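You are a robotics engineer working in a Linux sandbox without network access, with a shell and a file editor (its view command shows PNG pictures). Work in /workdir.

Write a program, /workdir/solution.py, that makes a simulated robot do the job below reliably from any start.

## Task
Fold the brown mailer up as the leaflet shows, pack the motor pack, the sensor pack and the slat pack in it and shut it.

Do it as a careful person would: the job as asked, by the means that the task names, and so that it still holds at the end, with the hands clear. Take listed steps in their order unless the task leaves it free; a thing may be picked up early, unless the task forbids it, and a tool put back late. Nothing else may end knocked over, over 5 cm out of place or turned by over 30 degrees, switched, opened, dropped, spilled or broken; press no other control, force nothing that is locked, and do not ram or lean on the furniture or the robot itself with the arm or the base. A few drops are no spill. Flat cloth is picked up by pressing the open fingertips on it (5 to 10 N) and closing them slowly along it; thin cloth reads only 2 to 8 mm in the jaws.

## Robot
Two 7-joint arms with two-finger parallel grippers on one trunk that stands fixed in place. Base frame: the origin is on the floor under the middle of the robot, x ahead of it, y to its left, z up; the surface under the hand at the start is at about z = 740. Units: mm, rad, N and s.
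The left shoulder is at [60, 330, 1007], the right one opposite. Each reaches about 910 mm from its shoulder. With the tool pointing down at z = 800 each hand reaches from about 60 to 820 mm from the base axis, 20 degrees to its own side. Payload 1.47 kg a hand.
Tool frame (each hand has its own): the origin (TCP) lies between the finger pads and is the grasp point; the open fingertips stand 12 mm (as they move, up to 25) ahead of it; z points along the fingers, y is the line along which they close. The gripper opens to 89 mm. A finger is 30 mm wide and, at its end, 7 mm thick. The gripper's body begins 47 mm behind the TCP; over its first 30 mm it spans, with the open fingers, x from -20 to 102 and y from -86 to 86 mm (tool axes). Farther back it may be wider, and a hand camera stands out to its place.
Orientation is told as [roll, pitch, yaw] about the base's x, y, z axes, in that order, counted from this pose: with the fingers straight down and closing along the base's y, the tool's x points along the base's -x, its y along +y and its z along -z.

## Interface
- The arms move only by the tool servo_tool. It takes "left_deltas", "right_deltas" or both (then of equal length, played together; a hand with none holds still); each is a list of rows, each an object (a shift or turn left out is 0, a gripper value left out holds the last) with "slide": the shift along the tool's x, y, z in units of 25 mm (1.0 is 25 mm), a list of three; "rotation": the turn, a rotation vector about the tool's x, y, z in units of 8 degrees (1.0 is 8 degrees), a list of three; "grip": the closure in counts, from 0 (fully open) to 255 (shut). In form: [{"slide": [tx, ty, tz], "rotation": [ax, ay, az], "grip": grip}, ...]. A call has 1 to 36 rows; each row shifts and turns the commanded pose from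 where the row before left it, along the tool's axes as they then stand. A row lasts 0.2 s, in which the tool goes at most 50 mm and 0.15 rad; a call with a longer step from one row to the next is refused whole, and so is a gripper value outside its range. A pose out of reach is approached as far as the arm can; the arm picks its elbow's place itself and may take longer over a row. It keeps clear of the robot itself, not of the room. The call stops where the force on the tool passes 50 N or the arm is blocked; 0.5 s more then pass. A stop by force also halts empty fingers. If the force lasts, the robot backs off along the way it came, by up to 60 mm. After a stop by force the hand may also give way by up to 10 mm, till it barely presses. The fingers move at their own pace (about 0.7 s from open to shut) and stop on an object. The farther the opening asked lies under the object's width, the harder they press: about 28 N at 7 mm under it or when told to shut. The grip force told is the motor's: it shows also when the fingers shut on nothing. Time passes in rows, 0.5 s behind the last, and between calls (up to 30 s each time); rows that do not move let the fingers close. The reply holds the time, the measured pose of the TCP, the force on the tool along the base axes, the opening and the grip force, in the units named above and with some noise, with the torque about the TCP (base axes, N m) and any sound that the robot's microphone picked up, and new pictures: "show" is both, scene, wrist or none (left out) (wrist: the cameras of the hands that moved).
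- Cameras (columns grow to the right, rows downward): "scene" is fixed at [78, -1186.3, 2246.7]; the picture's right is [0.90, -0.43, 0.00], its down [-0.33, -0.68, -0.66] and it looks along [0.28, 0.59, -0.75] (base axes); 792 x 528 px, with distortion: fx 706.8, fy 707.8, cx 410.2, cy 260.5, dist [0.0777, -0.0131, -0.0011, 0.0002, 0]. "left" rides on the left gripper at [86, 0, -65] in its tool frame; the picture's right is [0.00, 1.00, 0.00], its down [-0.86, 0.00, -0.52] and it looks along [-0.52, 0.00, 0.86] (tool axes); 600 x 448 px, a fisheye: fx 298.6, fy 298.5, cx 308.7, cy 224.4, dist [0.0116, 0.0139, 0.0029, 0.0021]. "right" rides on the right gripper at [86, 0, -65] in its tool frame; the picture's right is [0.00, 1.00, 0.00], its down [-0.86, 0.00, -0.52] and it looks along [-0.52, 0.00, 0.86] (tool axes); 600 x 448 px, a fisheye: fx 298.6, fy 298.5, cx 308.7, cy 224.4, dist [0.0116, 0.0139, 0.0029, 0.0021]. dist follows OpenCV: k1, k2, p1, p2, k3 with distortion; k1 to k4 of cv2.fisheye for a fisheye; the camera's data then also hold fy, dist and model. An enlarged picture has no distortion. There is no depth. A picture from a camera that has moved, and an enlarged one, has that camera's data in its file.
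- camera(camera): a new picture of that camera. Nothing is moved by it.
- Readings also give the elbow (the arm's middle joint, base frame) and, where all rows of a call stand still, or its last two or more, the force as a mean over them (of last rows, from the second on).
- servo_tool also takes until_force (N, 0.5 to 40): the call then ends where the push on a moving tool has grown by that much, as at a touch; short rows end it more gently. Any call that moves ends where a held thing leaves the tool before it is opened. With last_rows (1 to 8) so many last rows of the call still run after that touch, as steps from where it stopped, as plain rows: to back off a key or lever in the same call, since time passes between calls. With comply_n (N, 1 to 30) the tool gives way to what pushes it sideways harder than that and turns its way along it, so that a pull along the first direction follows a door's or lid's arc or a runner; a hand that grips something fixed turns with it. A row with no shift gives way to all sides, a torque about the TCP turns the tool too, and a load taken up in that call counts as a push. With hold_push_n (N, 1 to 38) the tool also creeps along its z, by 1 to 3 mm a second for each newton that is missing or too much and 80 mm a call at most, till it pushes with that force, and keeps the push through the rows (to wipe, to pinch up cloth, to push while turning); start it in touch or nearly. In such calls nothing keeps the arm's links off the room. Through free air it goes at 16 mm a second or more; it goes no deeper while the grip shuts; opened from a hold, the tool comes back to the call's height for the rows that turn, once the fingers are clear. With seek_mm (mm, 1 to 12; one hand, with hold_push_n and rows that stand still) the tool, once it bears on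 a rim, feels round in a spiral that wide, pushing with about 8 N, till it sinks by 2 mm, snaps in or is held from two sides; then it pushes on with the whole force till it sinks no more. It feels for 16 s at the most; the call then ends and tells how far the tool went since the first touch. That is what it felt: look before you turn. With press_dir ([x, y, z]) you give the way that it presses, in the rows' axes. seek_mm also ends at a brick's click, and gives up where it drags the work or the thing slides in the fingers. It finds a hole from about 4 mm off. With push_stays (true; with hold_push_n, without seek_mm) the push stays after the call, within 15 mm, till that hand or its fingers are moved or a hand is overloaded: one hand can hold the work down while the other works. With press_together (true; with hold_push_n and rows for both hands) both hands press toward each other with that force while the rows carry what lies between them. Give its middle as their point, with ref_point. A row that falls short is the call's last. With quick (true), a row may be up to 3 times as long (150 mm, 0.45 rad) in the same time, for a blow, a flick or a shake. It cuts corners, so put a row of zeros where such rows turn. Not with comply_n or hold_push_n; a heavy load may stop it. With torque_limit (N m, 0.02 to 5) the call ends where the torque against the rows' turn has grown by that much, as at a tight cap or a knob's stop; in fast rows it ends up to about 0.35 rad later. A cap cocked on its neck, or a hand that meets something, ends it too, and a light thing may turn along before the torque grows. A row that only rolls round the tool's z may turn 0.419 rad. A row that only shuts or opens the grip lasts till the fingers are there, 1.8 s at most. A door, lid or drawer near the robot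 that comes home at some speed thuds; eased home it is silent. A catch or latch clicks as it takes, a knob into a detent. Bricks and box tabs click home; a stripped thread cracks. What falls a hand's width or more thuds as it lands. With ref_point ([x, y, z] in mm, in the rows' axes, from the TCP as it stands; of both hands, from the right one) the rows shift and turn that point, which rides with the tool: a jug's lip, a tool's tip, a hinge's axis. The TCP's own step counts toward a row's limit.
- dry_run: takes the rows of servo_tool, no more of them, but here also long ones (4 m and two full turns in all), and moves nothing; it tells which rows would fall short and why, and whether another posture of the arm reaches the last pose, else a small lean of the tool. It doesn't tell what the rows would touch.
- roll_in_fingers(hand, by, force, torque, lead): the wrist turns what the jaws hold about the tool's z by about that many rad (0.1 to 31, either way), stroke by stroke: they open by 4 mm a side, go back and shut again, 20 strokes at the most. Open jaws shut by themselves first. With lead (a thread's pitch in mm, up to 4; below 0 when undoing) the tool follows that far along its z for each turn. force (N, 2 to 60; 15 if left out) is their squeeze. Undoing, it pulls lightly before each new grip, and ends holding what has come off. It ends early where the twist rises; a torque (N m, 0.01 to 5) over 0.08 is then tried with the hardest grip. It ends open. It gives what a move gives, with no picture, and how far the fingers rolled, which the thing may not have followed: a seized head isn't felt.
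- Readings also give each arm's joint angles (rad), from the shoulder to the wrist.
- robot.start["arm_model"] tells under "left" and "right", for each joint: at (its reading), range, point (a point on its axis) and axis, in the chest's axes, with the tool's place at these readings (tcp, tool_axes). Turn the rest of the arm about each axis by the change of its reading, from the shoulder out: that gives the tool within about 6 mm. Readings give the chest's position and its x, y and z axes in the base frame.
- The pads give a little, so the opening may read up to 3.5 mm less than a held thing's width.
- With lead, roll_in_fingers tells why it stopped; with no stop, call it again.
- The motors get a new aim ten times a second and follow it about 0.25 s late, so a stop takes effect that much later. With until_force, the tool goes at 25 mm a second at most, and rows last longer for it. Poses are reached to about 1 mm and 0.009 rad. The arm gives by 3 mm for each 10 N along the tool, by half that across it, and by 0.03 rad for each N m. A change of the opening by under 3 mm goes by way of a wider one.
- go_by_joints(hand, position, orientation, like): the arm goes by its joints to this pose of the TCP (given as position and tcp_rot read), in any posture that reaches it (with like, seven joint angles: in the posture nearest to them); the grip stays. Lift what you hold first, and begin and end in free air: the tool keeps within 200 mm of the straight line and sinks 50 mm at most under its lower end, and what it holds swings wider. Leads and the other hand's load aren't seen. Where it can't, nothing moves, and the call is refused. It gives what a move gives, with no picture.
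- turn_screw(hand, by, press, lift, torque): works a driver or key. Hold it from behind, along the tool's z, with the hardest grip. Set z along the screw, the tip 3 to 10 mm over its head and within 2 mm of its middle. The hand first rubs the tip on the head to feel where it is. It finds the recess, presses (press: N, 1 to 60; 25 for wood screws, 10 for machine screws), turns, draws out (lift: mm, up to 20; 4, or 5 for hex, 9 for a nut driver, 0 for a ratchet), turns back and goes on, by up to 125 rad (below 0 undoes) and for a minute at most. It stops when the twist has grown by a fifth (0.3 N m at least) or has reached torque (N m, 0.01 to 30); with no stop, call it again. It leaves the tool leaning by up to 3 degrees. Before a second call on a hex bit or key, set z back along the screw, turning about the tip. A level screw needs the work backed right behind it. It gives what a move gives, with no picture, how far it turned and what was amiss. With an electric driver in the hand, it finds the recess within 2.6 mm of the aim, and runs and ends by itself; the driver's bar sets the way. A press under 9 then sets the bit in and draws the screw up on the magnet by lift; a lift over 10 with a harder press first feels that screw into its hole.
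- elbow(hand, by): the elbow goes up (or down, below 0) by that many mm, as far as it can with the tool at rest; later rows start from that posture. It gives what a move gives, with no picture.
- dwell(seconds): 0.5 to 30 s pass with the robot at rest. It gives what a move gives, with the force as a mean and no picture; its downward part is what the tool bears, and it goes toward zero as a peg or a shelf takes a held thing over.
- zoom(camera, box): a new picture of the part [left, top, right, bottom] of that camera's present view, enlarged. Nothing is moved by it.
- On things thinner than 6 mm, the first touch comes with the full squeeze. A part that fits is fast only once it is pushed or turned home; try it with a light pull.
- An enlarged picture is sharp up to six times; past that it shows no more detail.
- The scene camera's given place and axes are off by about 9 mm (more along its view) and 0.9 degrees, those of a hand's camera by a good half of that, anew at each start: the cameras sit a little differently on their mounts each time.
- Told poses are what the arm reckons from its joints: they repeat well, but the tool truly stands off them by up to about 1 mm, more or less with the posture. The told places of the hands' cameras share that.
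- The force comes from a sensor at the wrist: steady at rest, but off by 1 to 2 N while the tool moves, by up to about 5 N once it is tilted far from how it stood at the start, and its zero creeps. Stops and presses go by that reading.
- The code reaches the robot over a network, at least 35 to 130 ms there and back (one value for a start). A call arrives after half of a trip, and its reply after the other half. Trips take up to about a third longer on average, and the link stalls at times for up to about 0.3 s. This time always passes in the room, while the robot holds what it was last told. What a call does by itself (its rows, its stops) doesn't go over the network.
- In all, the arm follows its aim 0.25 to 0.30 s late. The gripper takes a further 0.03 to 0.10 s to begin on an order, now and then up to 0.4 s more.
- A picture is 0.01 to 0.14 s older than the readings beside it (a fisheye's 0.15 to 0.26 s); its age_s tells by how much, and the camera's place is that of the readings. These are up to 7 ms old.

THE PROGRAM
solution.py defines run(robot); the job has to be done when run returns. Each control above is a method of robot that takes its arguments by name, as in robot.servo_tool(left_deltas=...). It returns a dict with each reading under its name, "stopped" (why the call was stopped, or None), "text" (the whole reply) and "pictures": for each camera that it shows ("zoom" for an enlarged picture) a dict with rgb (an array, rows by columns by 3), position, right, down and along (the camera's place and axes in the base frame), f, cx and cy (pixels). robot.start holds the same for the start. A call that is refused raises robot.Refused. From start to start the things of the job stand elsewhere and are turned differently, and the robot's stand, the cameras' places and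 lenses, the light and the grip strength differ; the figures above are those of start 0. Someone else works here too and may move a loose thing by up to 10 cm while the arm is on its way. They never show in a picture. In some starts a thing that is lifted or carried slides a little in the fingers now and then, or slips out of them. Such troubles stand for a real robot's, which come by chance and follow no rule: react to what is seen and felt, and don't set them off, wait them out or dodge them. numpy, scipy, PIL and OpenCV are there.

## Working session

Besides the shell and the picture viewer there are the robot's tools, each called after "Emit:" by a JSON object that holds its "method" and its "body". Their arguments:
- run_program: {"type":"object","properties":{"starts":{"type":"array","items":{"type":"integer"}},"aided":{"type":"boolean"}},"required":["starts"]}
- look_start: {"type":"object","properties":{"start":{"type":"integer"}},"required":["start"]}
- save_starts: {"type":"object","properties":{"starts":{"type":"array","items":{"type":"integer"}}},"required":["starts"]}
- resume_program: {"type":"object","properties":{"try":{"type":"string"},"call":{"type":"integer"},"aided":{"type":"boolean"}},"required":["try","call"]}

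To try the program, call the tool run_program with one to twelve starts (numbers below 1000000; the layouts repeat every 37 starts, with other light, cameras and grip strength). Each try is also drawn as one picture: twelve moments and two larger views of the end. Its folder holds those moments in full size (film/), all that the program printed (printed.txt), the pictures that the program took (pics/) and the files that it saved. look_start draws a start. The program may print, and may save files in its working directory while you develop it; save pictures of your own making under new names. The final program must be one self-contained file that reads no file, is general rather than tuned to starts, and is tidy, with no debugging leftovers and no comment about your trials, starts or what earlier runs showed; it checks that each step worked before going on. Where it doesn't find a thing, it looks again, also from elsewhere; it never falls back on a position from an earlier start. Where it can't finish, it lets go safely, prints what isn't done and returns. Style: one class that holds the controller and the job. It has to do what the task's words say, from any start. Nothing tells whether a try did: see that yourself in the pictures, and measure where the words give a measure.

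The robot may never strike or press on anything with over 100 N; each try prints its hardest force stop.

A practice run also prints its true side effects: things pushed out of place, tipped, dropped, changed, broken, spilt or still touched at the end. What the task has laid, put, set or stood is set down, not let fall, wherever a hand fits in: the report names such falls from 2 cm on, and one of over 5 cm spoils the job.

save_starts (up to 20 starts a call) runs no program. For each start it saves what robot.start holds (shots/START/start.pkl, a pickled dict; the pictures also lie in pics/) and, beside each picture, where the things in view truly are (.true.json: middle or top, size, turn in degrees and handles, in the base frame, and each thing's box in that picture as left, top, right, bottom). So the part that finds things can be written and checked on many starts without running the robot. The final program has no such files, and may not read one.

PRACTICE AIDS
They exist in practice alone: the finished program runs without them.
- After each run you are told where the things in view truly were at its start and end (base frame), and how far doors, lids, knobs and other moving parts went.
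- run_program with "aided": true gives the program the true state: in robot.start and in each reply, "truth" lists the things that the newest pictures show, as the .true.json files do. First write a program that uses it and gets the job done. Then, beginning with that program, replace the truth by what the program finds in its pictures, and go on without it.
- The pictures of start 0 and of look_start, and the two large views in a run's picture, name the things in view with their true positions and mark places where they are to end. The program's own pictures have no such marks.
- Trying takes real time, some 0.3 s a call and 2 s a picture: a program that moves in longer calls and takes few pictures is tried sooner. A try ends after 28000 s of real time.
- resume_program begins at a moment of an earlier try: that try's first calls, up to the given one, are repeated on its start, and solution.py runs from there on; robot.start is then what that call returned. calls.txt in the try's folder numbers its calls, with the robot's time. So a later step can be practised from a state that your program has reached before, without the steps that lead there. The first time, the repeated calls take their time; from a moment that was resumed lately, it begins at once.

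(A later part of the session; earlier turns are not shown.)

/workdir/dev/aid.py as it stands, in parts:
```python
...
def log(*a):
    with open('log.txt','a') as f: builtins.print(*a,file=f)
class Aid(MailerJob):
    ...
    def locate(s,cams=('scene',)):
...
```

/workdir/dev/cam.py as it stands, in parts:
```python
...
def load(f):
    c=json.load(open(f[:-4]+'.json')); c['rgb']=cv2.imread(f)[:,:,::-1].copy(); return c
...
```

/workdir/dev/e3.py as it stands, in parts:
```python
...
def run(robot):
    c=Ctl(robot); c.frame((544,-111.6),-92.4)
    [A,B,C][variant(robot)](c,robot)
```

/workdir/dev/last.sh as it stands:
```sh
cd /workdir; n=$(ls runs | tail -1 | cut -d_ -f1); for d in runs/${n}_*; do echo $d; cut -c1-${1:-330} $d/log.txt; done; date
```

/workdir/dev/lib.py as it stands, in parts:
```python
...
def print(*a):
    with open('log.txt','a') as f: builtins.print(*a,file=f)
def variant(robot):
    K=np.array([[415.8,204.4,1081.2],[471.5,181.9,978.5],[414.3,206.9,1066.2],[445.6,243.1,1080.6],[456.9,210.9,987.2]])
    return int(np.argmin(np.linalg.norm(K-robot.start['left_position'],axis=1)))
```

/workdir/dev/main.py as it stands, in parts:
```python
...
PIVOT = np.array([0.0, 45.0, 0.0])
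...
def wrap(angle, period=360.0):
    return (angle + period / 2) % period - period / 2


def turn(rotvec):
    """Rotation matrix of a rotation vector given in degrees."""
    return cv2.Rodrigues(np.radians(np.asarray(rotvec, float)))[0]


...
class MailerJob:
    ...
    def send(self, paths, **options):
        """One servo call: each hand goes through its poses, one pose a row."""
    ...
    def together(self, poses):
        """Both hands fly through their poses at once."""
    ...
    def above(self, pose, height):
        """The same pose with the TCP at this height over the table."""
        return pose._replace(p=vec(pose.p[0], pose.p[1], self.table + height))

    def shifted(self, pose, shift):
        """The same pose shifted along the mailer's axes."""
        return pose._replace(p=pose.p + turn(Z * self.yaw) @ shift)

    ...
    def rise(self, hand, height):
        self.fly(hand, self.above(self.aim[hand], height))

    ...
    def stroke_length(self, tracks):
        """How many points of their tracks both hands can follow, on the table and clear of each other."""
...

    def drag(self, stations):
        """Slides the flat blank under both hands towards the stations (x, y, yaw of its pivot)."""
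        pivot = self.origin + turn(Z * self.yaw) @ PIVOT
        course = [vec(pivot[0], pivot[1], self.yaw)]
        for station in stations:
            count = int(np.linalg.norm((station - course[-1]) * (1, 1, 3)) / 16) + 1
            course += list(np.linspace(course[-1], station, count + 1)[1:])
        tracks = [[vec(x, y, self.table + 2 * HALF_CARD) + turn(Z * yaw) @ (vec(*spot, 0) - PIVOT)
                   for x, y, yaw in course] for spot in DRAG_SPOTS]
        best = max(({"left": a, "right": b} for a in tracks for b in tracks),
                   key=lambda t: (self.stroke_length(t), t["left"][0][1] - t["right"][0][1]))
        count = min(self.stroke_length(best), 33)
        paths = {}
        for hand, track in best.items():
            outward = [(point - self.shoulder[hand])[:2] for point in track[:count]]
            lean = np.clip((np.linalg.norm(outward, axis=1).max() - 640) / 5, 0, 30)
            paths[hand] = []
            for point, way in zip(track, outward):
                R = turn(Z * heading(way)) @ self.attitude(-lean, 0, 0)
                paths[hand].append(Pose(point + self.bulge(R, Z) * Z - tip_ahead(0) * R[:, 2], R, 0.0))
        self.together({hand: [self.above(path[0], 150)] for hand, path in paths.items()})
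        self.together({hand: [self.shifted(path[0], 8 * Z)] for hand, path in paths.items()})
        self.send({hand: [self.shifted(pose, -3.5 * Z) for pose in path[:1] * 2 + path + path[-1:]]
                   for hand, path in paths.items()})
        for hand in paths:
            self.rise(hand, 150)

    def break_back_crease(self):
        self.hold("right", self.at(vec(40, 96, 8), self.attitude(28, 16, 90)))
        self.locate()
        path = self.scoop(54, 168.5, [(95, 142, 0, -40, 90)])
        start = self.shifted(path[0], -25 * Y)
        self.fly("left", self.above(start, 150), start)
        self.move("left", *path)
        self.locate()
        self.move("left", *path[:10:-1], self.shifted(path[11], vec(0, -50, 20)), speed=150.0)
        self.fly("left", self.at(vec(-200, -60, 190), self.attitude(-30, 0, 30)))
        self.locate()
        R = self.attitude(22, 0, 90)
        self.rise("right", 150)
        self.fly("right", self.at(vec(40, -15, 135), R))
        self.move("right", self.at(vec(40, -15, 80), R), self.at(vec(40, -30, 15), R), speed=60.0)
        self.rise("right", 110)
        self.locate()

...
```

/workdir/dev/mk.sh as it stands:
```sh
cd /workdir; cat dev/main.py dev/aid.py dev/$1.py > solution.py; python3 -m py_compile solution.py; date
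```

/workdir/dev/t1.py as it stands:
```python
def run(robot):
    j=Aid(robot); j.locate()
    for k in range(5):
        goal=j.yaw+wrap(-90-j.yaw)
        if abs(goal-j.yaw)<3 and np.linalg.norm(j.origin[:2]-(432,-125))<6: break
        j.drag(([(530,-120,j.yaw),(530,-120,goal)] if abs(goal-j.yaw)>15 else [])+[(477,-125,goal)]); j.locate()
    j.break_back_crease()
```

```bash
cd /workdir && python3 - <<'E'
s=open('dev/main.py').read()
s=s.replace("def drag(self, stations):","def drag(self, stations, speed=40.0, newtons=12.0):")
s=s.replace("        count = min(self.stroke_length(best), 33)\n","        count = self.stroke_length(best)\n")
a=s.index("        self.together({hand: [self.shifted(path[0], 8 * Z)]"); b=s.index('    def break_back_crease')
s=s[:a]+'''        self.together({hand: [self.shifted(path[0], 4 * Z)] for hand, path in paths.items()})
        self.send({hand: [self.aim[hand]] * 6 for hand in paths}, hold_push_n=newtons, push_stays=True)
        for first in range(1, count, 36):
            rows = {hand: [self.above(pose, self.aim[hand].p[2] - self.table) for pose in path[first:first + 36]]
                    for hand, path in paths.items()}
            if self.send(rows, hold_push_n=newtons, push_stays=True):
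                break
        for hand in paths:
            self.rise(hand, 150)
        return course[count - 1]

'''+s[b:]
s=s.replace("* (1, 1, 3)) / 16) + 1","* (1, 1, 3)) / (0.2 * speed)) + 1")
open('dev/main.py','w').write(s)
open('dev/t1.py','w').write('''def run(robot):
    j=Aid(robot); j.locate()
    v=int(np.argmin([abs(robot.start['left_position'][0]-x) for x in XS]))
    speed,N=[(40,12),(22,12),(40,22),(40,6)][v]; log('variant',speed,N)
    for k in range(5):
        goal=j.yaw+wrap(-90-j.yaw)
        if abs(goal-j.yaw)<3 and np.linalg.norm(j.origin[:2]-(432,-125))<6: break
        c=j.drag(([(530,-120,j.yaw),(530,-120,goal)] if abs(goal-j.yaw)>15 else [])+[(477,-125,goal)],speed,N); j.locate()
        log('asked',c,'got',(j.origin+turn(Z*j.yaw)@PIVOT)[:2],j.yaw)
''')
E
ls shots | tr '\n' ' '
```

```text
0 1 10 105 11 12 13 14 142 15 16 17 179 18 19 2 20 21 22 23 24 25 26 27 28 29 3 30 31 32 33 34 35 36 4 5 6 68 7 8 9 
```

Emit:
{"method": "save_starts", "body": {"starts": [65,102,139,176,213]}}

```text
shots/65: start.pkl, pics/000_scene.true.json, pics/000_right.true.json, pics/000_left.true.json
shots/102: start.pkl, pics/000_scene.true.json, pics/000_right.true.json, pics/000_left.true.json
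shots/139: start.pkl, pics/000_scene.true.json, pics/000_right.true.json, pics/000_left.true.json
shots/176: start.pkl, pics/000_scene.true.json, pics/000_right.true.json, pics/000_left.true.json
shots/213: start.pkl, pics/000_scene.true.json, pics/000_right.true.json, pics/000_left.true.json
```

```bash
cd /workdir && python3 - <<'E'
import pickle
K=[pickle.load(open(f'shots/{n}/start.pkl','rb'))['left_position'] for n in (28,65,102,139,176,213)]
print(K)
s=open('dev/aid.py').read()
s+='''def variant(robot):
    return int(np.argmin(np.linalg.norm(np.array(%r)-robot.start['left_position'],axis=1)))
'''%K
open('dev/aid.py','w').write(s)
t=open('dev/t1.py').read().replace("int(np.argmin([abs(robot.start['left_position'][0]-x) for x in XS]))","variant(robot)")
open('dev/t1.py','w').write(t)
E
sh dev/mk.sh t1
```

```text
[[408.9, 216.1, 1082.0], [387.8, 252.2, 1082.4], [409.8, 214.9, 1036.3], [459.8, 264.6, 1028.1], [372.2, 275.6, 1082.7], [444.0, 233.4, 1026.4]]
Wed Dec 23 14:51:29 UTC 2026
```

Emit:
{"method": "run_program", "body": {"starts": [28,65,102,139], "aided": true}}

```text
start 28: the program ran to its end; ended at 80 s after 38 calls; force stops 1, the hardest at 50 N; side effects: none; picture: runs/017_start28/film.png
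truly, at the start (base frame, mm): brown mailer middle [608.0, -97.0, 741.0], turned 76.0 degrees; motor pack middle [452.0, 167.0, 753.0], turned -77.0 degrees; brown mailer inside top [604.0, -96.0, 743.0], turned 76.0 degrees; sensor pack middle [462.0, 261.0, 750.0], turned -6.0 degrees; slat pack middle [434.0, 355.0, 750.0], turned -115.0 degrees; brown mailer lid middle [445.0, -57.0, 741.0], turned to -0.0 degrees (shut 90.0, open 0.0); brown mailer back wall middle [526.0, -77.0, 741.0], turned to -0.0 degrees (shut 90.0, open 0.0); brown mailer left lid wing middle [421.0, -153.0, 741.0], turned to 0.0 degrees (shut 90.0, open 0.0); brown mailer tuck flap middle [368.0, -38.0, 741.0], turned to -0.0 degrees (shut 90.0, open 0.0); brown mailer left back ear middle [501.0, -183.0, 741.0], turned to 0.0 degrees (shut 90.0, open 0.0); brown mailer right lid wing middle [469.0, 40.0, 741.0], turned to 0.0 degrees (shut 90.0, open 0.0); brown mailer right back ear middle [553.0, 28.0, 741.0], turned to 0.0 degrees (shut 90.0, open 0.0); brown mailer left outer wall middle [579.0, -213.0, 741.0], turned to -0.0 degrees (shut 90.0, open 0.0); brown mailer left wall top middle [571.0, -245.0, 741.0], turned to 0.0 degrees (shut 90.0, open 0.0); brown mailer right outer wall middle [636.0, 19.0, 741.0], turned to -0.0 degrees (shut 90.0, open 0.0); brown mailer left inner wall middle [563.0, -278.0, 741.0], turned to 0.0 degrees (shut 90.0, open 0.0)
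truly, at the end (base frame, mm): brown mailer middle [427.0, -127.0, 742.0], turned -85.0 degrees; motor pack middle [452.0, 167.0, 753.0], turned -77.0 degrees; brown mailer inside top [431.0, -126.0, 743.0], turned -85.0 degrees; sensor pack middle [462.0, 261.0, 750.0], turned -6.0 degrees; slat pack middle [434.0, 355.0, 750.0], turned -115.0 degrees; brown mailer right wall top middle [440.0, -279.0, 742.0], turned to 0.1 degrees (shut 90.0, open 0.0); brown mailer left wall top middle [414.0, 26.0, 742.0], turned to -0.1 degrees (shut 90.0, open 0.0); brown mailer right outer wall middle [437.0, -245.0, 742.0], turned to -0.0 degrees (shut 90.0, open 0.0); brown mailer right inner wall middle [443.0, -312.0, 742.0], turned to 0.1 degrees (shut 90.0, open 0.0); brown mailer left outer wall middle [417.0, -8.0, 742.0], turned to 0.0 degrees (shut 90.0, open 0.0); brown mailer left inner wall middle [411.0, 59.0, 742.0], turned to 0.2 degrees (shut 90.0, open 0.0); brown mailer left back ear middle [500.0, -11.0, 742.0], turned to 0.2 degrees (shut 90.0, open 0.0); brown mailer right front ear middle [353.0, -242.0, 742.0], turned to 0.4 degrees (shut 90.0, open 0.0); brown mailer right back ear middle [519.0, -228.0, 742.0], turned to 0.3 degrees (shut 90.0, open 0.0); brown mailer left front ear middle [335.0, -26.0, 742.0], turned to 0.2 degrees (shut 90.0, open 0.0); brown mailer left lid wing middle [585.0, -13.0, 742.0], turned to 0.0 degrees (shut 90.0, open 0.0)
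truly, parts that move: brown mailer lid turns from 90 (shut) to 0 (open) degrees: -0 at the start, -0.1 to -0 on the way, 0 at the end; brown mailer back wall turns from 90 (shut) to 0 (open) degrees: -0 at the start, -0 to -0 on the way, -0 at the end; brown mailer left lid wing turns from 90 (shut) to 0 (open) degrees: 0 at the start, 0 to 0.5 on the way, 0 at the end; brown mailer tuck flap turns from 90 (shut) to 0 (open) degrees: -0 at the start, -0 to 0.3 on the way, 0.3 at the end; brown mailer left back ear turns from 90 (shut) to 0 (open) degrees: 0 at the start, 0 to 0.2 on the way, 0.2 at the end; brown mailer right lid wing turns from 90 (shut) to 0 (open) degrees: 0 at the start, 0 to 0.2 on the way, 0.2 at the end; brown mailer right back ear turns from 90 (shut) to 0 (open) degrees: 0 at the start, 0 to 0.4 on the way, 0.3 at the end; brown mailer left outer wall turns from 90 (shut) to 0 (open) degrees: -0 at the start, -0.8 to 0.1 on the way, 0 at the end

start 65: the program ran to its end; ended at 80 s after 33 calls; force stops 0; side effects: none; picture: runs/017_start65/film.png
truly, at the start (base frame, mm): brown mailer middle [608.0, -97.0, 741.0], turned 76.0 degrees; motor pack middle [452.0, 167.0, 753.0], turned -77.0 degrees; brown mailer inside top [604.0, -96.0, 743.0], turned 76.0 degrees; sensor pack middle [462.0, 261.0, 750.0], turned -6.0 degrees; slat pack middle [434.0, 355.0, 750.0], turned -115.0 degrees; brown mailer lid middle [445.0, -57.0, 741.0], turned to -0.0 degrees (shut 90.0, open 0.0); brown mailer left lid wing middle [421.0, -153.0, 741.0], turned to 0.0 degrees (shut 90.0, open 0.0); brown mailer back wall middle [526.0, -77.0, 741.0], turned to -0.0 degrees (shut 90.0, open 0.0); brown mailer tuck flap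 middle [368.0, -38.0, 741.0], turned to -0.0 degrees (shut 90.0, open 0.0); brown mailer left back ear middle [501.0, -183.0, 741.0], turned to 0.0 degrees (shut 90.0, open 0.0); brown mailer right lid wing middle [469.0, 40.0, 741.0], turned to 0.0 degrees (shut 90.0, open 0.0); brown mailer right back ear middle [553.0, 28.0, 741.0], turned to 0.0 degrees (shut 90.0, open 0.0); brown mailer left outer wall middle [579.0, -213.0, 741.0], turned to -0.0 degrees (shut 90.0, open 0.0); brown mailer left wall top middle [571.0, -245.0, 741.0], turned to 0.0 degrees (shut 90.0, open 0.0); brown mailer right outer wall middle [636.0, 19.0, 741.0], turned to -0.0 degrees (shut 90.0, open 0.0); brown mailer left inner wall middle [563.0, -278.0, 741.0], turned to 0.0 degrees (shut 90.0, open 0.0)
truly, at the end (base frame, mm): brown mailer middle [430.0, -126.0, 742.0], turned -87.0 degrees; motor pack middle [452.0, 167.0, 753.0], turned -77.0 degrees; brown mailer inside top [434.0, -126.0, 743.0], turned -87.0 degrees; sensor pack middle [462.0, 261.0, 750.0], turned -6.0 degrees; slat pack middle [434.0, 355.0, 750.0], turned -115.0 degrees; brown mailer left wall top middle [422.0, 26.0, 742.0], turned to -0.1 degrees (shut 90.0, open 0.0); brown mailer right wall top middle [437.0, -279.0, 742.0], turned to 0.1 degrees (shut 90.0, open 0.0); brown mailer right outer wall middle [435.0, -245.0, 742.0], turned to -0.0 degrees (shut 90.0, open 0.0); brown mailer left inner wall middle [421.0, 59.0, 742.0], turned to 0.1 degrees (shut 90.0, open 0.0); brown mailer left outer wall middle [424.0, -8.0, 742.0], turned to 0.0 degrees (shut 90.0, open 0.0); brown mailer right inner wall middle [438.0, -312.0, 742.0], turned to 0.0 degrees (shut 90.0, open 0.0); brown mailer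 left back ear middle [507.0, -14.0, 742.0], turned to 0.3 degrees (shut 90.0, open 0.0); brown mailer right front ear middle [352.0, -239.0, 742.0], turned to 0.3 degrees (shut 90.0, open 0.0); brown mailer right back ear middle [518.0, -231.0, 742.0], turned to 0.2 degrees (shut 90.0, open 0.0); brown mailer left front ear middle [341.0, -22.0, 742.0], turned to 0.3 degrees (shut 90.0, open 0.0); brown mailer left lid wing middle [592.0, -19.0, 742.0], turned to 0.2 degrees (shut 90.0, open 0.0)
truly, parts that move: brown mailer lid turns from 90 (shut) to 0 (open) degrees: -0 at the start, -0.2 to -0 on the way, -0.1 at the end; brown mailer left lid wing turns from 90 (shut) to 0 (open) degrees: 0 at the start, 0 to 0.2 on the way, 0.2 at the end; brown mailer back wall turns from 90 (shut) to 0 (open) degrees: -0 at the start, -0.1 to 0.1 on the way, 0 at the end; brown mailer tuck flap turns from 90 (shut) to 0 (open) degrees: -0 at the start, -0 to 0.2 on the way, 0.2 at the end; brown mailer left back ear turns from 90 (shut) to 0 (open) degrees: 0 at the start, 0 to 0.3 on the way, 0.3 at the end; brown mailer right lid wing turns from 90 (shut) to 0 (open) degrees: 0 at the start, 0 to 0.1 on the way, 0.1 at the end; brown mailer right back ear turns from 90 (shut) to 0 (open) degrees: 0 at the start, 0 to 0.2 on the way, 0.2 at the end; brown mailer left outer wall turns from 90 (shut) to 0 (open) degrees: -0 at the start, -0 to 0.1 on the way, 0 at the end

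start 102: the program ran to its end; ended at 72 s after 38 calls; force stops 1, the hardest at 50 N; side effects: none; picture: runs/017_start102/film.png
truly, at the start (base frame, mm): brown mailer middle [608.0, -97.0, 741.0], turned 76.0 degrees; motor pack middle [452.0, 167.0, 753.0], turned -77.0 degrees; brown mailer inside top [604.0, -96.0, 743.0], turned 76.0 degrees; sensor pack middle [462.0, 261.0, 750.0], turned -6.0 degrees; slat pack middle [434.0, 355.0, 750.0], turned -115.0 degrees; brown mailer left lid wing middle [421.0, -153.0, 741.0], turned to 0.0 degrees (shut 90.0, open 0.0); brown mailer left back ear middle [501.0, -183.0, 741.0], turned to 0.0 degrees (shut 90.0, open 0.0); brown mailer lid middle [445.0, -57.0, 741.0], turned to -0.0 degrees (shut 90.0, open 0.0); brown mailer back wall middle [526.0, -77.0, 741.0], turned to -0.0 degrees (shut 90.0, open 0.0); brown mailer tuck flap middle [368.0, -38.0, 741.0], turned to -0.0 degrees (shut 90.0, open 0.0); brown mailer left outer wall middle [579.0, -213.0, 741.0], turned to -0.0 degrees (shut 90.0, open 0.0); brown mailer right lid wing middle [469.0, 40.0, 741.0], turned to 0.0 degrees (shut 90.0, open 0.0); brown mailer left wall top middle [571.0, -245.0, 741.0], turned to 0.0 degrees (shut 90.0, open 0.0); brown mailer left inner wall middle [563.0, -278.0, 741.0], turned to 0.0 degrees (shut 90.0, open 0.0); folded pink t-shirt middle [650.0, 247.0, 771.0], turned -89.0 degrees; brown mailer right back ear middle [553.0, 28.0, 741.0], turned to 0.0 degrees (shut 90.0, open 0.0)
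truly, at the end (base frame, mm): brown mailer middle [431.0, -127.0, 742.0], turned -88.0 degrees; motor pack middle [452.0, 167.0, 753.0], turned -77.0 degrees; brown mailer inside top [435.0, -127.0, 743.0], turned -88.0 degrees; sensor pack middle [462.0, 261.0, 750.0], turned -6.0 degrees; slat pack middle [434.0, 355.0, 750.0], turned -115.0 degrees; brown mailer left wall top middle [425.0, 26.0, 742.0], turned to -0.0 degrees (shut 90.0, open 0.0); brown mailer right wall top middle [438.0, -280.0, 742.0], turned to 0.1 degrees (shut 90.0, open 0.0); brown mailer left inner wall middle [424.0, 59.0, 742.0], turned to 0.1 degrees (shut 90.0, open 0.0); brown mailer left outer wall middle [427.0, -8.0, 742.0], turned to -0.0 degrees (shut 90.0, open 0.0); brown mailer right outer wall middle [436.0, -246.0, 742.0], turned to -0.0 degrees (shut 90.0, open 0.0); brown mailer right inner wall middle [439.0, -313.0, 742.0], turned to 0.3 degrees (shut 90.0, open 0.0); brown mailer left back ear middle [510.0, -15.0, 742.0], turned to 0.4 degrees (shut 90.0, open 0.0); brown mailer right front ear middle [353.0, -239.0, 742.0], turned to 0.8 degrees (shut 90.0, open 0.0); brown mailer right back ear middle [519.0, -232.0, 742.0], turned to 0.4 degrees (shut 90.0, open 0.0); brown mailer left front ear middle [344.0, -22.0, 742.0], turned to 0.7 degrees (shut 90.0, open 0.0); brown mailer left lid wing middle [595.0, -21.0, 742.0], turned to 0.5 degrees (shut 90.0, open 0.0)
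truly, parts that move: brown mailer left lid wing turns from 90 (shut) to 0 (open) degrees: 0 at the start, 0 to 0.5 on the way, 0.5 at the end; brown mailer left back ear turns from 90 (shut) to 0 (open) degrees: 0 at the start, 0 to 0.5 on the way, 0.4 at the end; brown mailer lid turns from 90 (shut) to 0 (open) degrees: -0 at the start, -0.1 to -0 on the way, -0.1 at the end; brown mailer back wall turns from 90 (shut) to 0 (open) degrees: -0 at the start, -0.1 to -0 on the way, -0 at the end; brown mailer tuck flap turns from 90 (shut) to 0 (open) degrees: -0 at the start, -0 to 0.5 on the way, 0 at the end; brown mailer left outer wall turns from 90 (shut) to 0 (open) degrees: -0 at the start, -0.1 to 0.2 on the way, -0 at the end; brown mailer right lid wing turns from 90 (shut) to 0 (open) degrees: 0 at the start, 0 to 0.3 on the way, 0.3 at the end; brown mailer left wall top turns from 90 (shut) to 0 (open) degrees: 0 at the start, 0 to 0.1 on the way, -0 at the end

start 139: the program ran to its end; ended at 94 s after 40 calls; force stops 1, the hardest at 50 N; side effects: none; picture: runs/017_start139/film.png
truly, at the start (base frame, mm): brown mailer middle [608.0, -97.0, 741.0], turned 76.0 degrees; motor pack middle [452.0, 167.0, 753.0], turned -77.0 degrees; brown mailer inside top [604.0, -96.0, 743.0], turned 76.0 degrees; sensor pack middle [463.0, 261.0, 750.0], turned -6.0 degrees; slat pack middle [434.0, 354.0, 750.0], turned -115.0 degrees; brown mailer left lid wing middle [421.0, -153.0, 741.0], turned to 0.0 degrees (shut 90.0, open 0.0); brown mailer lid middle [445.0, -57.0, 741.0], turned to -0.0 degrees (shut 90.0, open 0.0); brown mailer left back ear middle [501.0, -183.0, 741.0], turned to 0.0 degrees (shut 90.0,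 open 0.0); brown mailer back wall middle [526.0, -77.0, 741.0], turned to -0.0 degrees (shut 90.0, open 0.0); brown mailer tuck flap middle [368.0, -38.0, 741.0], turned to -0.0 degrees (shut 90.0, open 0.0); brown mailer right lid wing middle [469.0, 40.0, 741.0], turned to 0.0 degrees (shut 90.0, open 0.0); brown mailer left outer wall middle [579.0, -213.0, 741.0], turned to -0.0 degrees (shut 90.0, open 0.0); folded pink t-shirt middle [650.0, 247.0, 771.0], turned -89.0 degrees; brown mailer left wall top middle [571.0, -246.0, 741.0], turned to 0.0 degrees (shut 90.0, open 0.0); brown mailer right back ear middle [553.0, 28.0, 741.0], turned to 0.0 degrees (shut 90.0, open 0.0); brown mailer left inner wall middle [563.0, -278.0, 741.0], turned to 0.0 degrees (shut 90.0, open 0.0)
truly, at the end (base frame, mm): brown mailer middle [413.0, -140.0, 742.0], turned -73.0 degrees; motor pack middle [453.0, 170.0, 753.0], turned -81.0 degrees; brown mailer inside top [416.0, -138.0, 743.0], turned -73.0 degrees; sensor pack middle [463.0, 261.0, 750.0], turned -6.0 degrees; slat pack middle [434.0, 354.0, 750.0], turned -115.0 degrees; brown mailer right wall top middle [458.0, -285.0, 742.0], turned to 0.5 degrees (shut 90.0, open 0.0); brown mailer right outer wall middle [448.0, -253.0, 742.0], turned to -0.0 degrees (shut 90.0, open 0.0); brown mailer tuck flap middle [648.0, -66.0, 742.0], turned to 0.2 degrees (shut 90.0, open 0.0); brown mailer lid middle [572.0, -89.0, 742.0], turned to 0.0 degrees (shut 90.0, open 0.0); brown mailer right inner wall middle [468.0, -317.0, 742.0], turned to 0.1 degrees (shut 90.0, open 0.0); brown mailer left lid wing middle [543.0, 6.0, 742.0], turned to 0.1 degrees (shut 90.0, open 0.0); brown mailer right front ear middle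 [366.0, -268.0, 742.0], turned to 0.0 degrees (shut 90.0, open 0.0); brown mailer right back ear middle [525.0, -218.0, 742.0], turned to 0.3 degrees (shut 90.0, open 0.0); brown mailer back wall middle [493.0, -114.0, 742.0], turned to -0.0 degrees (shut 90.0, open 0.0); brown mailer left back ear middle [459.0, -11.0, 742.0], turned to 0.2 degrees (shut 90.0, open 0.0); brown mailer right lid wing middle [602.0, -184.0, 742.0], turned to 0.2 degrees (shut 90.0, open 0.0)
truly, parts that move: brown mailer left lid wing turns from 90 (shut) to 0 (open) degrees: 0 at the start, 0 to 0.1 on the way, 0.1 at the end; brown mailer lid turns from 90 (shut) to 0 (open) degrees: -0 at the start, -0 to -0 on the way, 0 at the end; brown mailer left back ear turns from 90 (shut) to 0 (open) degrees: 0 at the start, 0 to 0.2 on the way, 0.2 at the end; brown mailer back wall turns from 90 (shut) to 0 (open) degrees: -0 at the start, -0 to -0 on the way, -0 at the end; brown mailer tuck flap turns from 90 (shut) to 0 (open) degrees: -0 at the start, -0 to 0.2 on the way, 0.2 at the end; brown mailer right lid wing turns from 90 (shut) to 0 (open) degrees: 0 at the start, 0 to 0.2 on the way, 0.2 at the end; brown mailer left outer wall turns from 90 (shut) to 0 (open) degrees: -0 at the start, -0.4 to -0 on the way, -0.2 at the end; brown mailer left wall top turns from 90 (shut) to 0 (open) degrees: 0 at the start, 0 to 0 on the way, 0 at the end
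```

```bash
cd /workdir && sh dev/last.sh 170
```

```text
runs/017_start102
run 0.0 [608.0, -97.0, 741.0] 76.0 0 
variant 40 22
  drag l 8.1 e [-2.7 -5.9 -5.2] F [ 4.6  9.3 20.6] o 0.0 q5-7 [-0.3 -0.2  0.3] elb 1265 
  drag r 8.1 e [ 0.6 -4.4 -5.7] F [-3.6  4.9 22. ] o 0.0 q5-7 [ 0.9  1.  -0.4] elb 1116 
  drag l 15.9 e [-0.4  0.  -2.3] F [2.4 4.4 9.2] o 0.0 q5-7 [-0.3  0.1  0.2] elb 1206 
  drag r 15.9 e [ 3.1 -8.5  0.1] F [ 1.1 -9.6 24.7] o 0.0 q5-7 [ 0.9  0.7 -0.6] elb 1228 
  drag l 19.6 e [40.7  9.   2.7] F [-0.2  1.   2. ] o 0.0 q5-7 [-0.2  0.3  0.1] elb 1145 ['stopped in row 16 (left hand): the force on the tool passed its limit at 50 N (
  drag r 19.6 e [-24.3 -27.    0.4] F [-1.1  0.2  3.1] o 0.0 q5-7 [ 0.8  0.5 -0.6] elb 1265 ['stopped in row 16 (left hand): the force on the tool passed its limit at 50 
run 22.0 [480.0, -168.0, 742.0] 12.0 0 
asked [ 530.  -120.   -55.7] got [ 470.8 -123.8] 12.332927981084588
  drag l 27.9 e [ 3.9 -4.3 -4.8] F [-5.4  7.9 19.2] o 0.0 q5-7 [-0.2 -0.3  0.2] elb 1270 
  drag r 27.9 e [ 2.8 -1.4 -5.5] F [-7.4 -0.2 22.2] o 0.0 q5-7 [ 0.8  0.9 -0.5] elb 1164 
  drag l 35.8 e [ 3.1 -2.5  0.1] F [-2.5  5.3 14.4] o 0.0 q5-7 [-0.2  0.2  0.2] elb 1166 
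  drag r 35.8 e [10.4  0.7  0.6] F [10.1 -0.2 23.9] o 0.0 q5-7 [ 0.8  0.7 -0.6] elb 1219 
  drag l 40.6 e [ 17.5 -12.9   0.4] F [-0.3  0.2  1.1] o 0.0 q5-7 [-0.3  0.2  0.2] elb 1137 ['stopped in row 18 (left hand): the arm was blocked; the commanded pose is no
  drag r 40.6 e [ 2.2 -0.2  0.1] F [-1.3 -0.2  4. ] o 0.0 q5-7 [ 0.6  0.4 -0.5] elb 1282 ['stopped in row 18 (left hand): the arm was blocked; the commanded pose is now t
run 43.8 [425.0, -147.0, 742.0] -79.0 0 rwt=1
asked [ 477. -125.  -90.] got [ 469.1 -138.7] -78.87917114293185
  drag l 49.8 e [ 0.5  0.3 -5.5] F [-7.6 -4.  20.7] o 0.0 q5-7 [-0.2  0.6  0.1] elb 1263 
  drag r 49.8 e [-0.2  0.5 -5.1] F [-1.3 -8.6 22.2] o 0.0 q5-7 [ 0.6  0.5 -0.4] elb 1272 
  drag l 51.5 e [ 5.8 -2.4  0. ] F [ 0.9 -7.8 21.3] o 0.0 q5-7 [-0.2  0.6  0.1] elb 1259 
  drag r 51.5 e [6.  8.6 0. ] F [10.9  5.4 23. ] o 0.0 q5-7 [ 0.6  0.5 -0.4] elb 1279 
run 54.1 [427.0, -130.0, 742.0] -85.0 0 
asked [ 477. -125.  -90.] got [ 472.1 -125.7] -84.56621357751366
  drag l 58.4 e [-0.  -0.3 -3.6] F [-7.7 -6.5 22.2] o 0.0 q5-7 [-0.2  0.6  0.1] elb 1264 
  drag r 58.4 e [ 0.7  0.6 -4.7] F [ 0.1 -7.8 22.6] o 0.0 q5-7 [ 0.5  0.5 -0.4] elb 1279 
  drag l 59.6 e [ 4.5 -2.9  0. ] F [ -1.6 -10.5  21.2] o 0.0 q5-7 [-0.2  0.6  0.1] elb 1260 
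  drag r 59.6 e [ 3.9  8.7 -0.1] F [ 7.   7.2 19.5] o 0.0 q5-7 [ 0.5  0.5 -0.4] elb 1281 
run 63.2 [426.0, -127.0, 742.0] -85.0 0 
asked [ 477. -125.  -90.] got [ 470.5 -123.2] -85.10786240589293
  drag l 67.8 e [ 0.3  0.1 -4.3] F [-8.3 -6.8 22.4] o 0.0 q5-7 [-0.2  0.6  0.1] elb 1264 
  drag r 67.8 e [-0.1  0.1 -4.1] F [ 1.3 -5.9 20.2] o 0.0 q5-7 [ 0.5  0.5 -0.4] elb 1281 
  drag l 69.0 e [ 3.2 -2.8  0.3] F [-2.4 -8.6 20.1] o 0.0 q5-7 [-0.2  0.6  0.1] elb 1260 
  drag r 69.0 e [2.2 6.7 0.2] F [ 5.1  5.6 17.7] o 0.0 q5-7 [ 0.5  0.5 -0.4] elb 1282 
run 71.7 [431.0, -127.0, 742.0] -88.0 0 
asked [ 477. -125.  -90.] got [ 476.3 -125.2] -87.7672797995882
runs/017_start139
run 0.0 [608.0, -97.0, 741.0] 76.0 0 
variant 40 6
  drag l 8.0 e [-1.6 -3.7 -4.1] F [0.8 2.1 6. ] o 0.0 q5-7 [ 0.5 -0.2 -0.4] elb 1265 
  drag r 8.0 e [-0.3 -1.2 -4.8] F [-0.2  0.1  5.2] o 0.0 q5-7 [ 0.3  0.8 -0.2] elb 1159 
  drag l 13.1 e [  9.8 101.8  -2.6] F [ 0.4  0.3 -0.2] o 0.0 q5-7 [ 0.5 -0.1 -0.4] elb 1249 ['stopped in row 23 (left hand): the force on the tool passed its limit at 50 
  drag r 13.1 e [ 42.6 -71.7   0.3] F [-0.4  0.9  1.8] o 0.0 q5-7 [ 0.3  0.6 -0.2] elb 1231 ['stopped in row 23 (left hand): the force on the tool passed its limit at 50 
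run 15.7 [570.0, -158.0, 742.0] 60.0 0 
asked [ 530.  -120.   -55.7] got [ 531.  -135.8] 60.08968890674837
  drag l 20.0 e [-0.2 -2.9 -3.4] F [0.4 2.5 5.7] o 0.0 q5-7 [ 0.4 -0.1 -0.4] elb 1260 
  drag r 20.0 e [ 0.5 -1.  -2.7] F [-0.4  0.   5.6] o 0.0 q5-7 [ 0.3  0.8 -0.2] elb 1198 
  drag l 27.9 e [ 1.6 -0.3  0.5] F [0.7 1.1 3.8] o 0.0 q5-7 [ 0.3  0.3 -0.2] elb 1165 
  drag r 27.9 e [-0.5  0.4 -0.2] F [-0.  -2.8  5.7] o 0.0 q5-7 [ 0.2  0.5 -0.1] elb 1280 
  drag r 30.5 e [-0.6  1.3  0. ] F [-1.4 -1.4  4.1] o 0.0 q5-7 [ 0.1  0.5 -0.1] elb 1288 
run 34.5 [481.0, -147.0, 742.0] 27.0 0 
asked [ 530.  -120.   -55.8] got [ 460.7 -106.8] 26.803654670526228
  drag l 40.6 e [ 1.1 -4.4 -5.7] F [-1.3  0.8  3.6] o 0.0 q5-7 [-0.1 -0.4  0.1] elb 1281 
  drag r 40.6 e [ 1.   0.2 -3.6] F [-2.2  0.5  6.3] o 0.0 q5-7 [ 0.3  0.7 -0.2] elb 1215 
  drag l 48.5 e [ 1.7  1.8 -2.4] F [0.4 1.2 2.5] o 0.0 q5-7 [-0.2  0.1  0.1] elb 1196 
  drag r 48.5 e [-0.5 -0.8  0. ] F [ 2.1 -1.   6. ] o 0.0 q5-7 [ 0.3  0.5 -0.2] elb 1268 
  drag l 52.9 e [ 0.8 -1.9 -0.3] F [ 2.8 -0.5  3.8] o 0.0 q5-7 [-0.2  0.3  0.1] elb 1125 
  drag r 52.9 e [ 0.7  0.4 -0.3] F [ 2.1 -1.5  6.6] o 0.0 q5-7 [ 0.   0.4 -0. ] elb 1298 
run 55.3 [400.0, -133.0, 741.0] -11.0 0 
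asked [ 514.9 -121.4  -90. ] got [408.9 -88.6] -10.921430324696658
  drag l 60.8 e [ 3.  -1.1 -4.9] F [-3.1  1.4  6.2] o 0.0 q5-7 [ 0.1 -0.3 -0.1] elb 1276 
  drag r 60.8 e [ 0.9  0.5 -3.8] F [-2.2 -1.3  6.5] o 0.0 q5-7 [ 0.2  0.6 -0.2] elb 1242 
  drag l 68.5 e [ 2.5 -0.4 -2.2] F [-1.8  2.3  4.9] o 0.0 q5-7 [ 0.1  0.2 -0.1] elb 1163 
  drag r 68.5 e [ 1.1 -0.9  0.1] F [2.7 0.6 6.3] o 0.0 q5-7 [ 0.3  0.6 -0.2] elb 1250 
  drag l 72.7 e [ 9.8 -1.7  0. ] F [5.8 2.2 9.6] o 0.0 q5-7 [ 0.1  0.2 -0.1] elb 1145 
  drag r 72.7 e [-0.8 -1.2 -0.3] F [2.8 0.5 5.4] o 0.0 q5-7 [ 0.1  0.4 -0.1] elb 1292 
run 75.9 [378.0, -144.0, 742.0] -47.0 0 
asked [ 477. -125.  -90.] got [ 411.2 -113.5] -47.127842000278775
  drag l 81.8 e [ 1.7  0.6 -3.4] F [-3.5 -0.3  5.7] o 0.0 q5-7 [ 0.   0.2 -0. ] elb 1272 
  drag r 81.8 e [ 0.6  0.9 -3. ] F [-0.  -0.9  5.3] o 0.0 q5-7 [ 0.2  0.5 -0.1] elb 1278 
  drag l 89.6 e [2.8 1.5 0.3] F [1.  2.6 6.2] o 0.0 q5-7 [ 0.   0.6 -0. ] elb 1176 
  drag r 89.6 e [ 0.2 -0.   0.1] F [2.  1.1 5.1] o 0.0 q5-7 [ 0.1  0.5 -0.1] elb 1286 
  drag l 90.8 e [1.3 0.2 0. ] F [1.6 2.9 8.5] o 0.0 q5-7 [ 0.   0.6 -0. ] elb 1191 
  drag r 90.8 e [ 0.4 -0.4 -0.1] F [1.3 2.  5.5] o 0.0 q5-7 [ 0.1  0.4 -0.1] elb 1292 
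run 94.1 [413.0, -140.0, 742.0] -73.0 0 
asked [ 477. -125.  -90.] got [ 455.6 -126.2] -72.61957210348812
runs/017_start28
run 0.0 [608.0, -97.0, 741.0] 76.0 0 
variant 40 12
  drag l 8.8 e [-2.2 -4.  -4.6] F [1.6 4.1 9.7] o 0.0 q5-7 [ 0.2 -0.2 -0.2] elb 1265 
  drag r 8.8 e [ 1.5 -2.2 -5.4] F [-2.7  3.4 12.5] o 0.0 q5-7 [ 0.2  0.8 -0.1] elb 1160 
  drag l 16.6 e [-0.2 -0.1 -2.8] F [0.4 1.8 3.5] o 0.0 q5-7 [ 0.2  0.1 -0.2] elb 1210 
  drag r 16.6 e [ 1.8 -5.9  0.2] F [ 0.6 -4.7 12. ] o 0.0 q5-7 [ 0.2  0.4 -0.2] elb 1264 
  drag l 21.4 e [ 1.8 -1.   2.6] F [1.8 0.2 7. ] o 0.0 q5-7 [ 0.1  0.4 -0.1] elb 1123 
  drag r 21.4 e [-3.3  3.3 -0.3] F [-3.9 -1.9 12.2] o 0.0 q5-7 [ 0.1  0.3 -0.1] elb 1292 
run 23.9 [482.0, -162.0, 741.0] 15.0 0 
asked [ 530.  -120.   -55.7] got [ 470.5 -118.5] 15.052401209599081
  drag l 29.2 e [ 2.1 -3.5 -4.8] F [-3.1  3.5  9.7] o 0.0 q5-7 [ 0.2 -0.3 -0.1] elb 1274 
  drag r 29.2 e [ 3.5  0.8 -4.2] F [-3.3 -0.4 12.5] o 0.0 q5-7 [ 0.2  0.7 -0.1] elb 1203 
  drag l 37.0 e [ 1.6 -1.3 -2.9] F [-1.1  3.   5.6] o 0.0 q5-7 [ 0.1  0.2 -0.1] elb 1171 
  drag r 37.0 e [6.5 0.4 0.1] F [ 5.8  0.3 14.7] o 0.0 q5-7 [ 0.2  0.5 -0.2] elb 1250 
  drag l 41.4 e [12.7 -8.  -0.3] F [ 9.3 -0.  15.2] o 0.0 q5-7 [ 0.1  0.2 -0. ] elb 1141 
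  drag r 41.4 e [-0.3 -0.7 -0.3] F [ 5.8 -1.8 12.6] o 0.0 q5-7 [ 0.1  0.3 -0.1] elb 1294 
run 44.9 [363.0, -194.0, 742.0] -36.0 0 
asked [ 477. -125.  -90.] got [ 389.  -157.6] -35.8767709139025
  drag l 50.2 e [ 1.9 -0.1 -4.8] F [-4.5  0.2 10.5] o 0.0 q5-7 [-0.   0.2  0. ] elb 1275 
  drag r 50.2 e [ 0.8  0.1 -4. ] F [-0.8 -2.3 11.8] o 0.0 q5-7 [ 0.1  0.5 -0.1] elb 1278 
  drag l 54.7 e [-117.2  -31.4    0.3] F [0.3 0.5 1.5] o 0.0 q5-7 [ 0.   0.4 -0. ] elb 1246 ['stopped in row 20 (right hand): the force on the tool passed its limit at 50
  drag r 54.7 e [67.5 87.2 -0.1] F [0.4 0.  0.9] o 0.0 q5-7 [ 0.2  0.7 -0.1] elb 1220 ['stopped in row 20 (right hand): the force on the tool passed its limit at 50 N (th
run 57.1 [486.0, -164.0, 742.0] -36.0 0 
asked [ 477. -125.  -90.] got [ 512.5 -127.5] -36.21449938392805
  drag l 61.0 e [ 2.4  0.6 -5.6] F [-5.  -0.3 10.9] o 0.0 q5-7 [ 0.   0.4 -0. ] elb 1247 
  drag r 61.0 e [ 1.  -0.3 -4.9] F [-1.  -2.2 10.8] o 0.0 q5-7 [ 0.2  0.7 -0.1] elb 1226 
  drag l 67.8 e [ 7.7  4.1 -0.1] F [ 3.7  3.3 12.6] o 0.0 q5-7 [-0.   0.5  0. ] elb 1187 
  drag r 67.8 e [ 3.3  4.1 -0.5] F [ 3.5  3.2 12.2] o 0.0 q5-7 [ 0.1  0.4 -0.1] elb 1291 
run 70.4 [428.0, -139.0, 742.0] -81.0 0 
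asked [ 477. -125.  -90.] got [ 472.7 -132.3] -81.48176352122981
  drag l 76.0 e [ 0.3 -0.2 -4.9] F [-3.6 -3.1 11.4] o 0.0 q5-7 [-0.1  0.6  0. ] elb 1264 
  drag r 76.0 e [ 0.4  0.5 -4.6] F [ 1.6 -3.8 11.8] o 0.0 q5-7 [ 0.1  0.5 -0.1] elb 1288 
  drag l 77.4 e [ 3.2 -1.1  0. ] F [-0.3 -6.1 14.5] o 0.0 q5-7 [-0.   0.6  0. ] elb 1260 
  drag r 77.4 e [2.8 5.9 0.1] F [ 5.7  3.  11.8] o 0.0 q5-7 [ 0.1  0.4 -0. ] elb 1291 
run 79.8 [427.0, -127.0, 742.0] -85.0 0 
asked [ 477. -125.  -90.] got [ 471.5 -123.2] -85.10786240589293
runs/017_start65
run 0.0 [608.0, -97.0, 741.0] 76.0 0 
variant 22 12
  drag l 8.1 e [-1.1 -4.9 -4.6] F [ 2.5  5.  11.4] o 0.0 q5-7 [-0.2 -0.2  0.2] elb 1265 
  drag r 8.1 e [ 0.7 -1.6 -4.6] F [-2.7  3.1 12.4] o 0.0 q5-7 [ 0.2  0.8 -0.1] elb 1161 
  drag l 16.0 e [-2.1  0.7  0.1] F [-1.1  3.4  6.4] o 0.0 q5-7 [-0.2 -0.1  0.2] elb 1253 
  drag r 16.0 e [ 4.3 -2.6  0.3] F [ 4.2 -1.7 13.4] o 0.0 q5-7 [ 0.2  0.6 -0.2] elb 1229 
  drag l 23.8 e [ 3.1  0.5 -2.7] F [2.4 2.5 5. ] o 0.0 q5-7 [-0.2  0.1  0.1] elb 1193 
  drag r 23.8 e [-3.4 -2.1 -0.4] F [-0.8 -4.7 13.1] o 0.0 q5-7 [ 0.2  0.4 -0.1] elb 1274 
  drag l 30.5 e [-0.4 -2.4  0. ] F [5.5 1.5 9.4] o 0.0 q5-7 [-0.2  0.4  0.1] elb 1119 
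  drag r 30.5 e [-1.4  3.   0.4] F [-3.6 -2.  11.8] o 0.0 q5-7 [ 0.1  0.3 -0.1] elb 1292 
run 33.8 [493.0, -164.0, 742.0] -3.0 0 
asked [ 530.  -120.   -56.5] got [ 495.7 -118.7] -2.8660551476033493
  drag l 39.7 e [ 4.4 -3.3 -4.1] F [-4.6  3.9 10.2] o 0.0 q5-7 [-0.2 -0.2  0.2] elb 1257 
  drag r 39.7 e [ 1.6  0.1 -4.7] F [-3.  -0.7 11.4] o 0.0 q5-7 [ 0.2  0.8 -0.1] elb 1192 
  drag l 47.6 e [-1.4  1.3  0. ] F [-2.5  2.9  7. ] o 0.0 q5-7 [-0.2  0.1  0.2] elb 1200 
  drag r 47.6 e [3.5 1.8 0.1] F [ 4.4  2.3 11.2] o 0.0 q5-7 [ 0.2  0.7 -0.2] elb 1224 
  drag l 55.4 e [10.1 -3.1 -0.3] F [ 3.3  2.1 12.1] o 0.0 q5-7 [-0.2  0.3  0.1] elb 1120 
  drag r 55.4 e [ 1.4 -1.  -0.2] F [ 5.2  0.5 11.5] o 0.0 q5-7 [ 0.1  0.5 -0.1] elb 1282 
  drag l 57.9 e [ 7.1 -2.4  0. ] F [ 6.7  1.8 16.9] o 0.0 q5-7 [-0.2  0.2  0.2] elb 1147 
  drag r 57.9 e [ 0.2  0.2 -0.2] F [ 5.   0.8 12.8] o 0.0 q5-7 [ 0.1  0.4 -0.1] elb 1292 
run 60.7 [419.0, -141.0, 742.0] -77.0 0 
asked [ 477. -125.  -90.] got [ 462.5 -131. ] -77.18114689575259
  drag l 66.1 e [ 0.4  0.6 -3.8] F [-4.3 -2.6 11.2] o 0.0 q5-7 [-0.2  0.5  0.1] elb 1268 
  drag r 66.1 e [ 0.1  0.4 -4. ] F [ 0.  -4.8 12.3] o 0.0 q5-7 [ 0.1  0.5 -0.1] elb 1287 
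  drag l 68.8 e [ 2.2 -1.   0.1] F [-0.  -5.9 12.6] o 0.0 q5-7 [-0.1  0.6  0.1] elb 1260 
  drag r 68.8 e [2.4 5.8 0.1] F [ 4.7  4.1 13.2] o 0.0 q5-7 [ 0.1  0.4 -0.1] elb 1291 
run 71.3 [424.0, -129.0, 742.0] -85.0 0 
asked [ 477. -125.  -90.] got [ 468.8 -125. ] -84.836922323638
  drag l 75.4 e [ 0.2  0.3 -4. ] F [-3.7 -3.8 11.5] o 0.0 q5-7 [-0.2  0.6  0.1] elb 1265 
  drag r 75.4 e [ 0.1  0.4 -4.8] F [ 0.7 -2.9 11.5] o 0.0 q5-7 [ 0.1  0.4 -0.1] elb 1291 
  drag l 76.9 e [ 1.9 -1.  -0.1] F [-1.8 -6.7 13.7] o 0.0 q5-7 [-0.1  0.6  0.1] elb 1260 
  drag r 76.9 e [1.4 4.7 0. ] F [3.8 3.7 9.4] o 0.0 q5-7 [ 0.1  0.4 -0. ] elb 1291 
run 79.5 [430.0, -126.0, 742.0] -87.0 0 
asked [ 477. -125.  -90.] got [ 474.6 -124. ] -87.07481919118185
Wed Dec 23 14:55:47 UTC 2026
```

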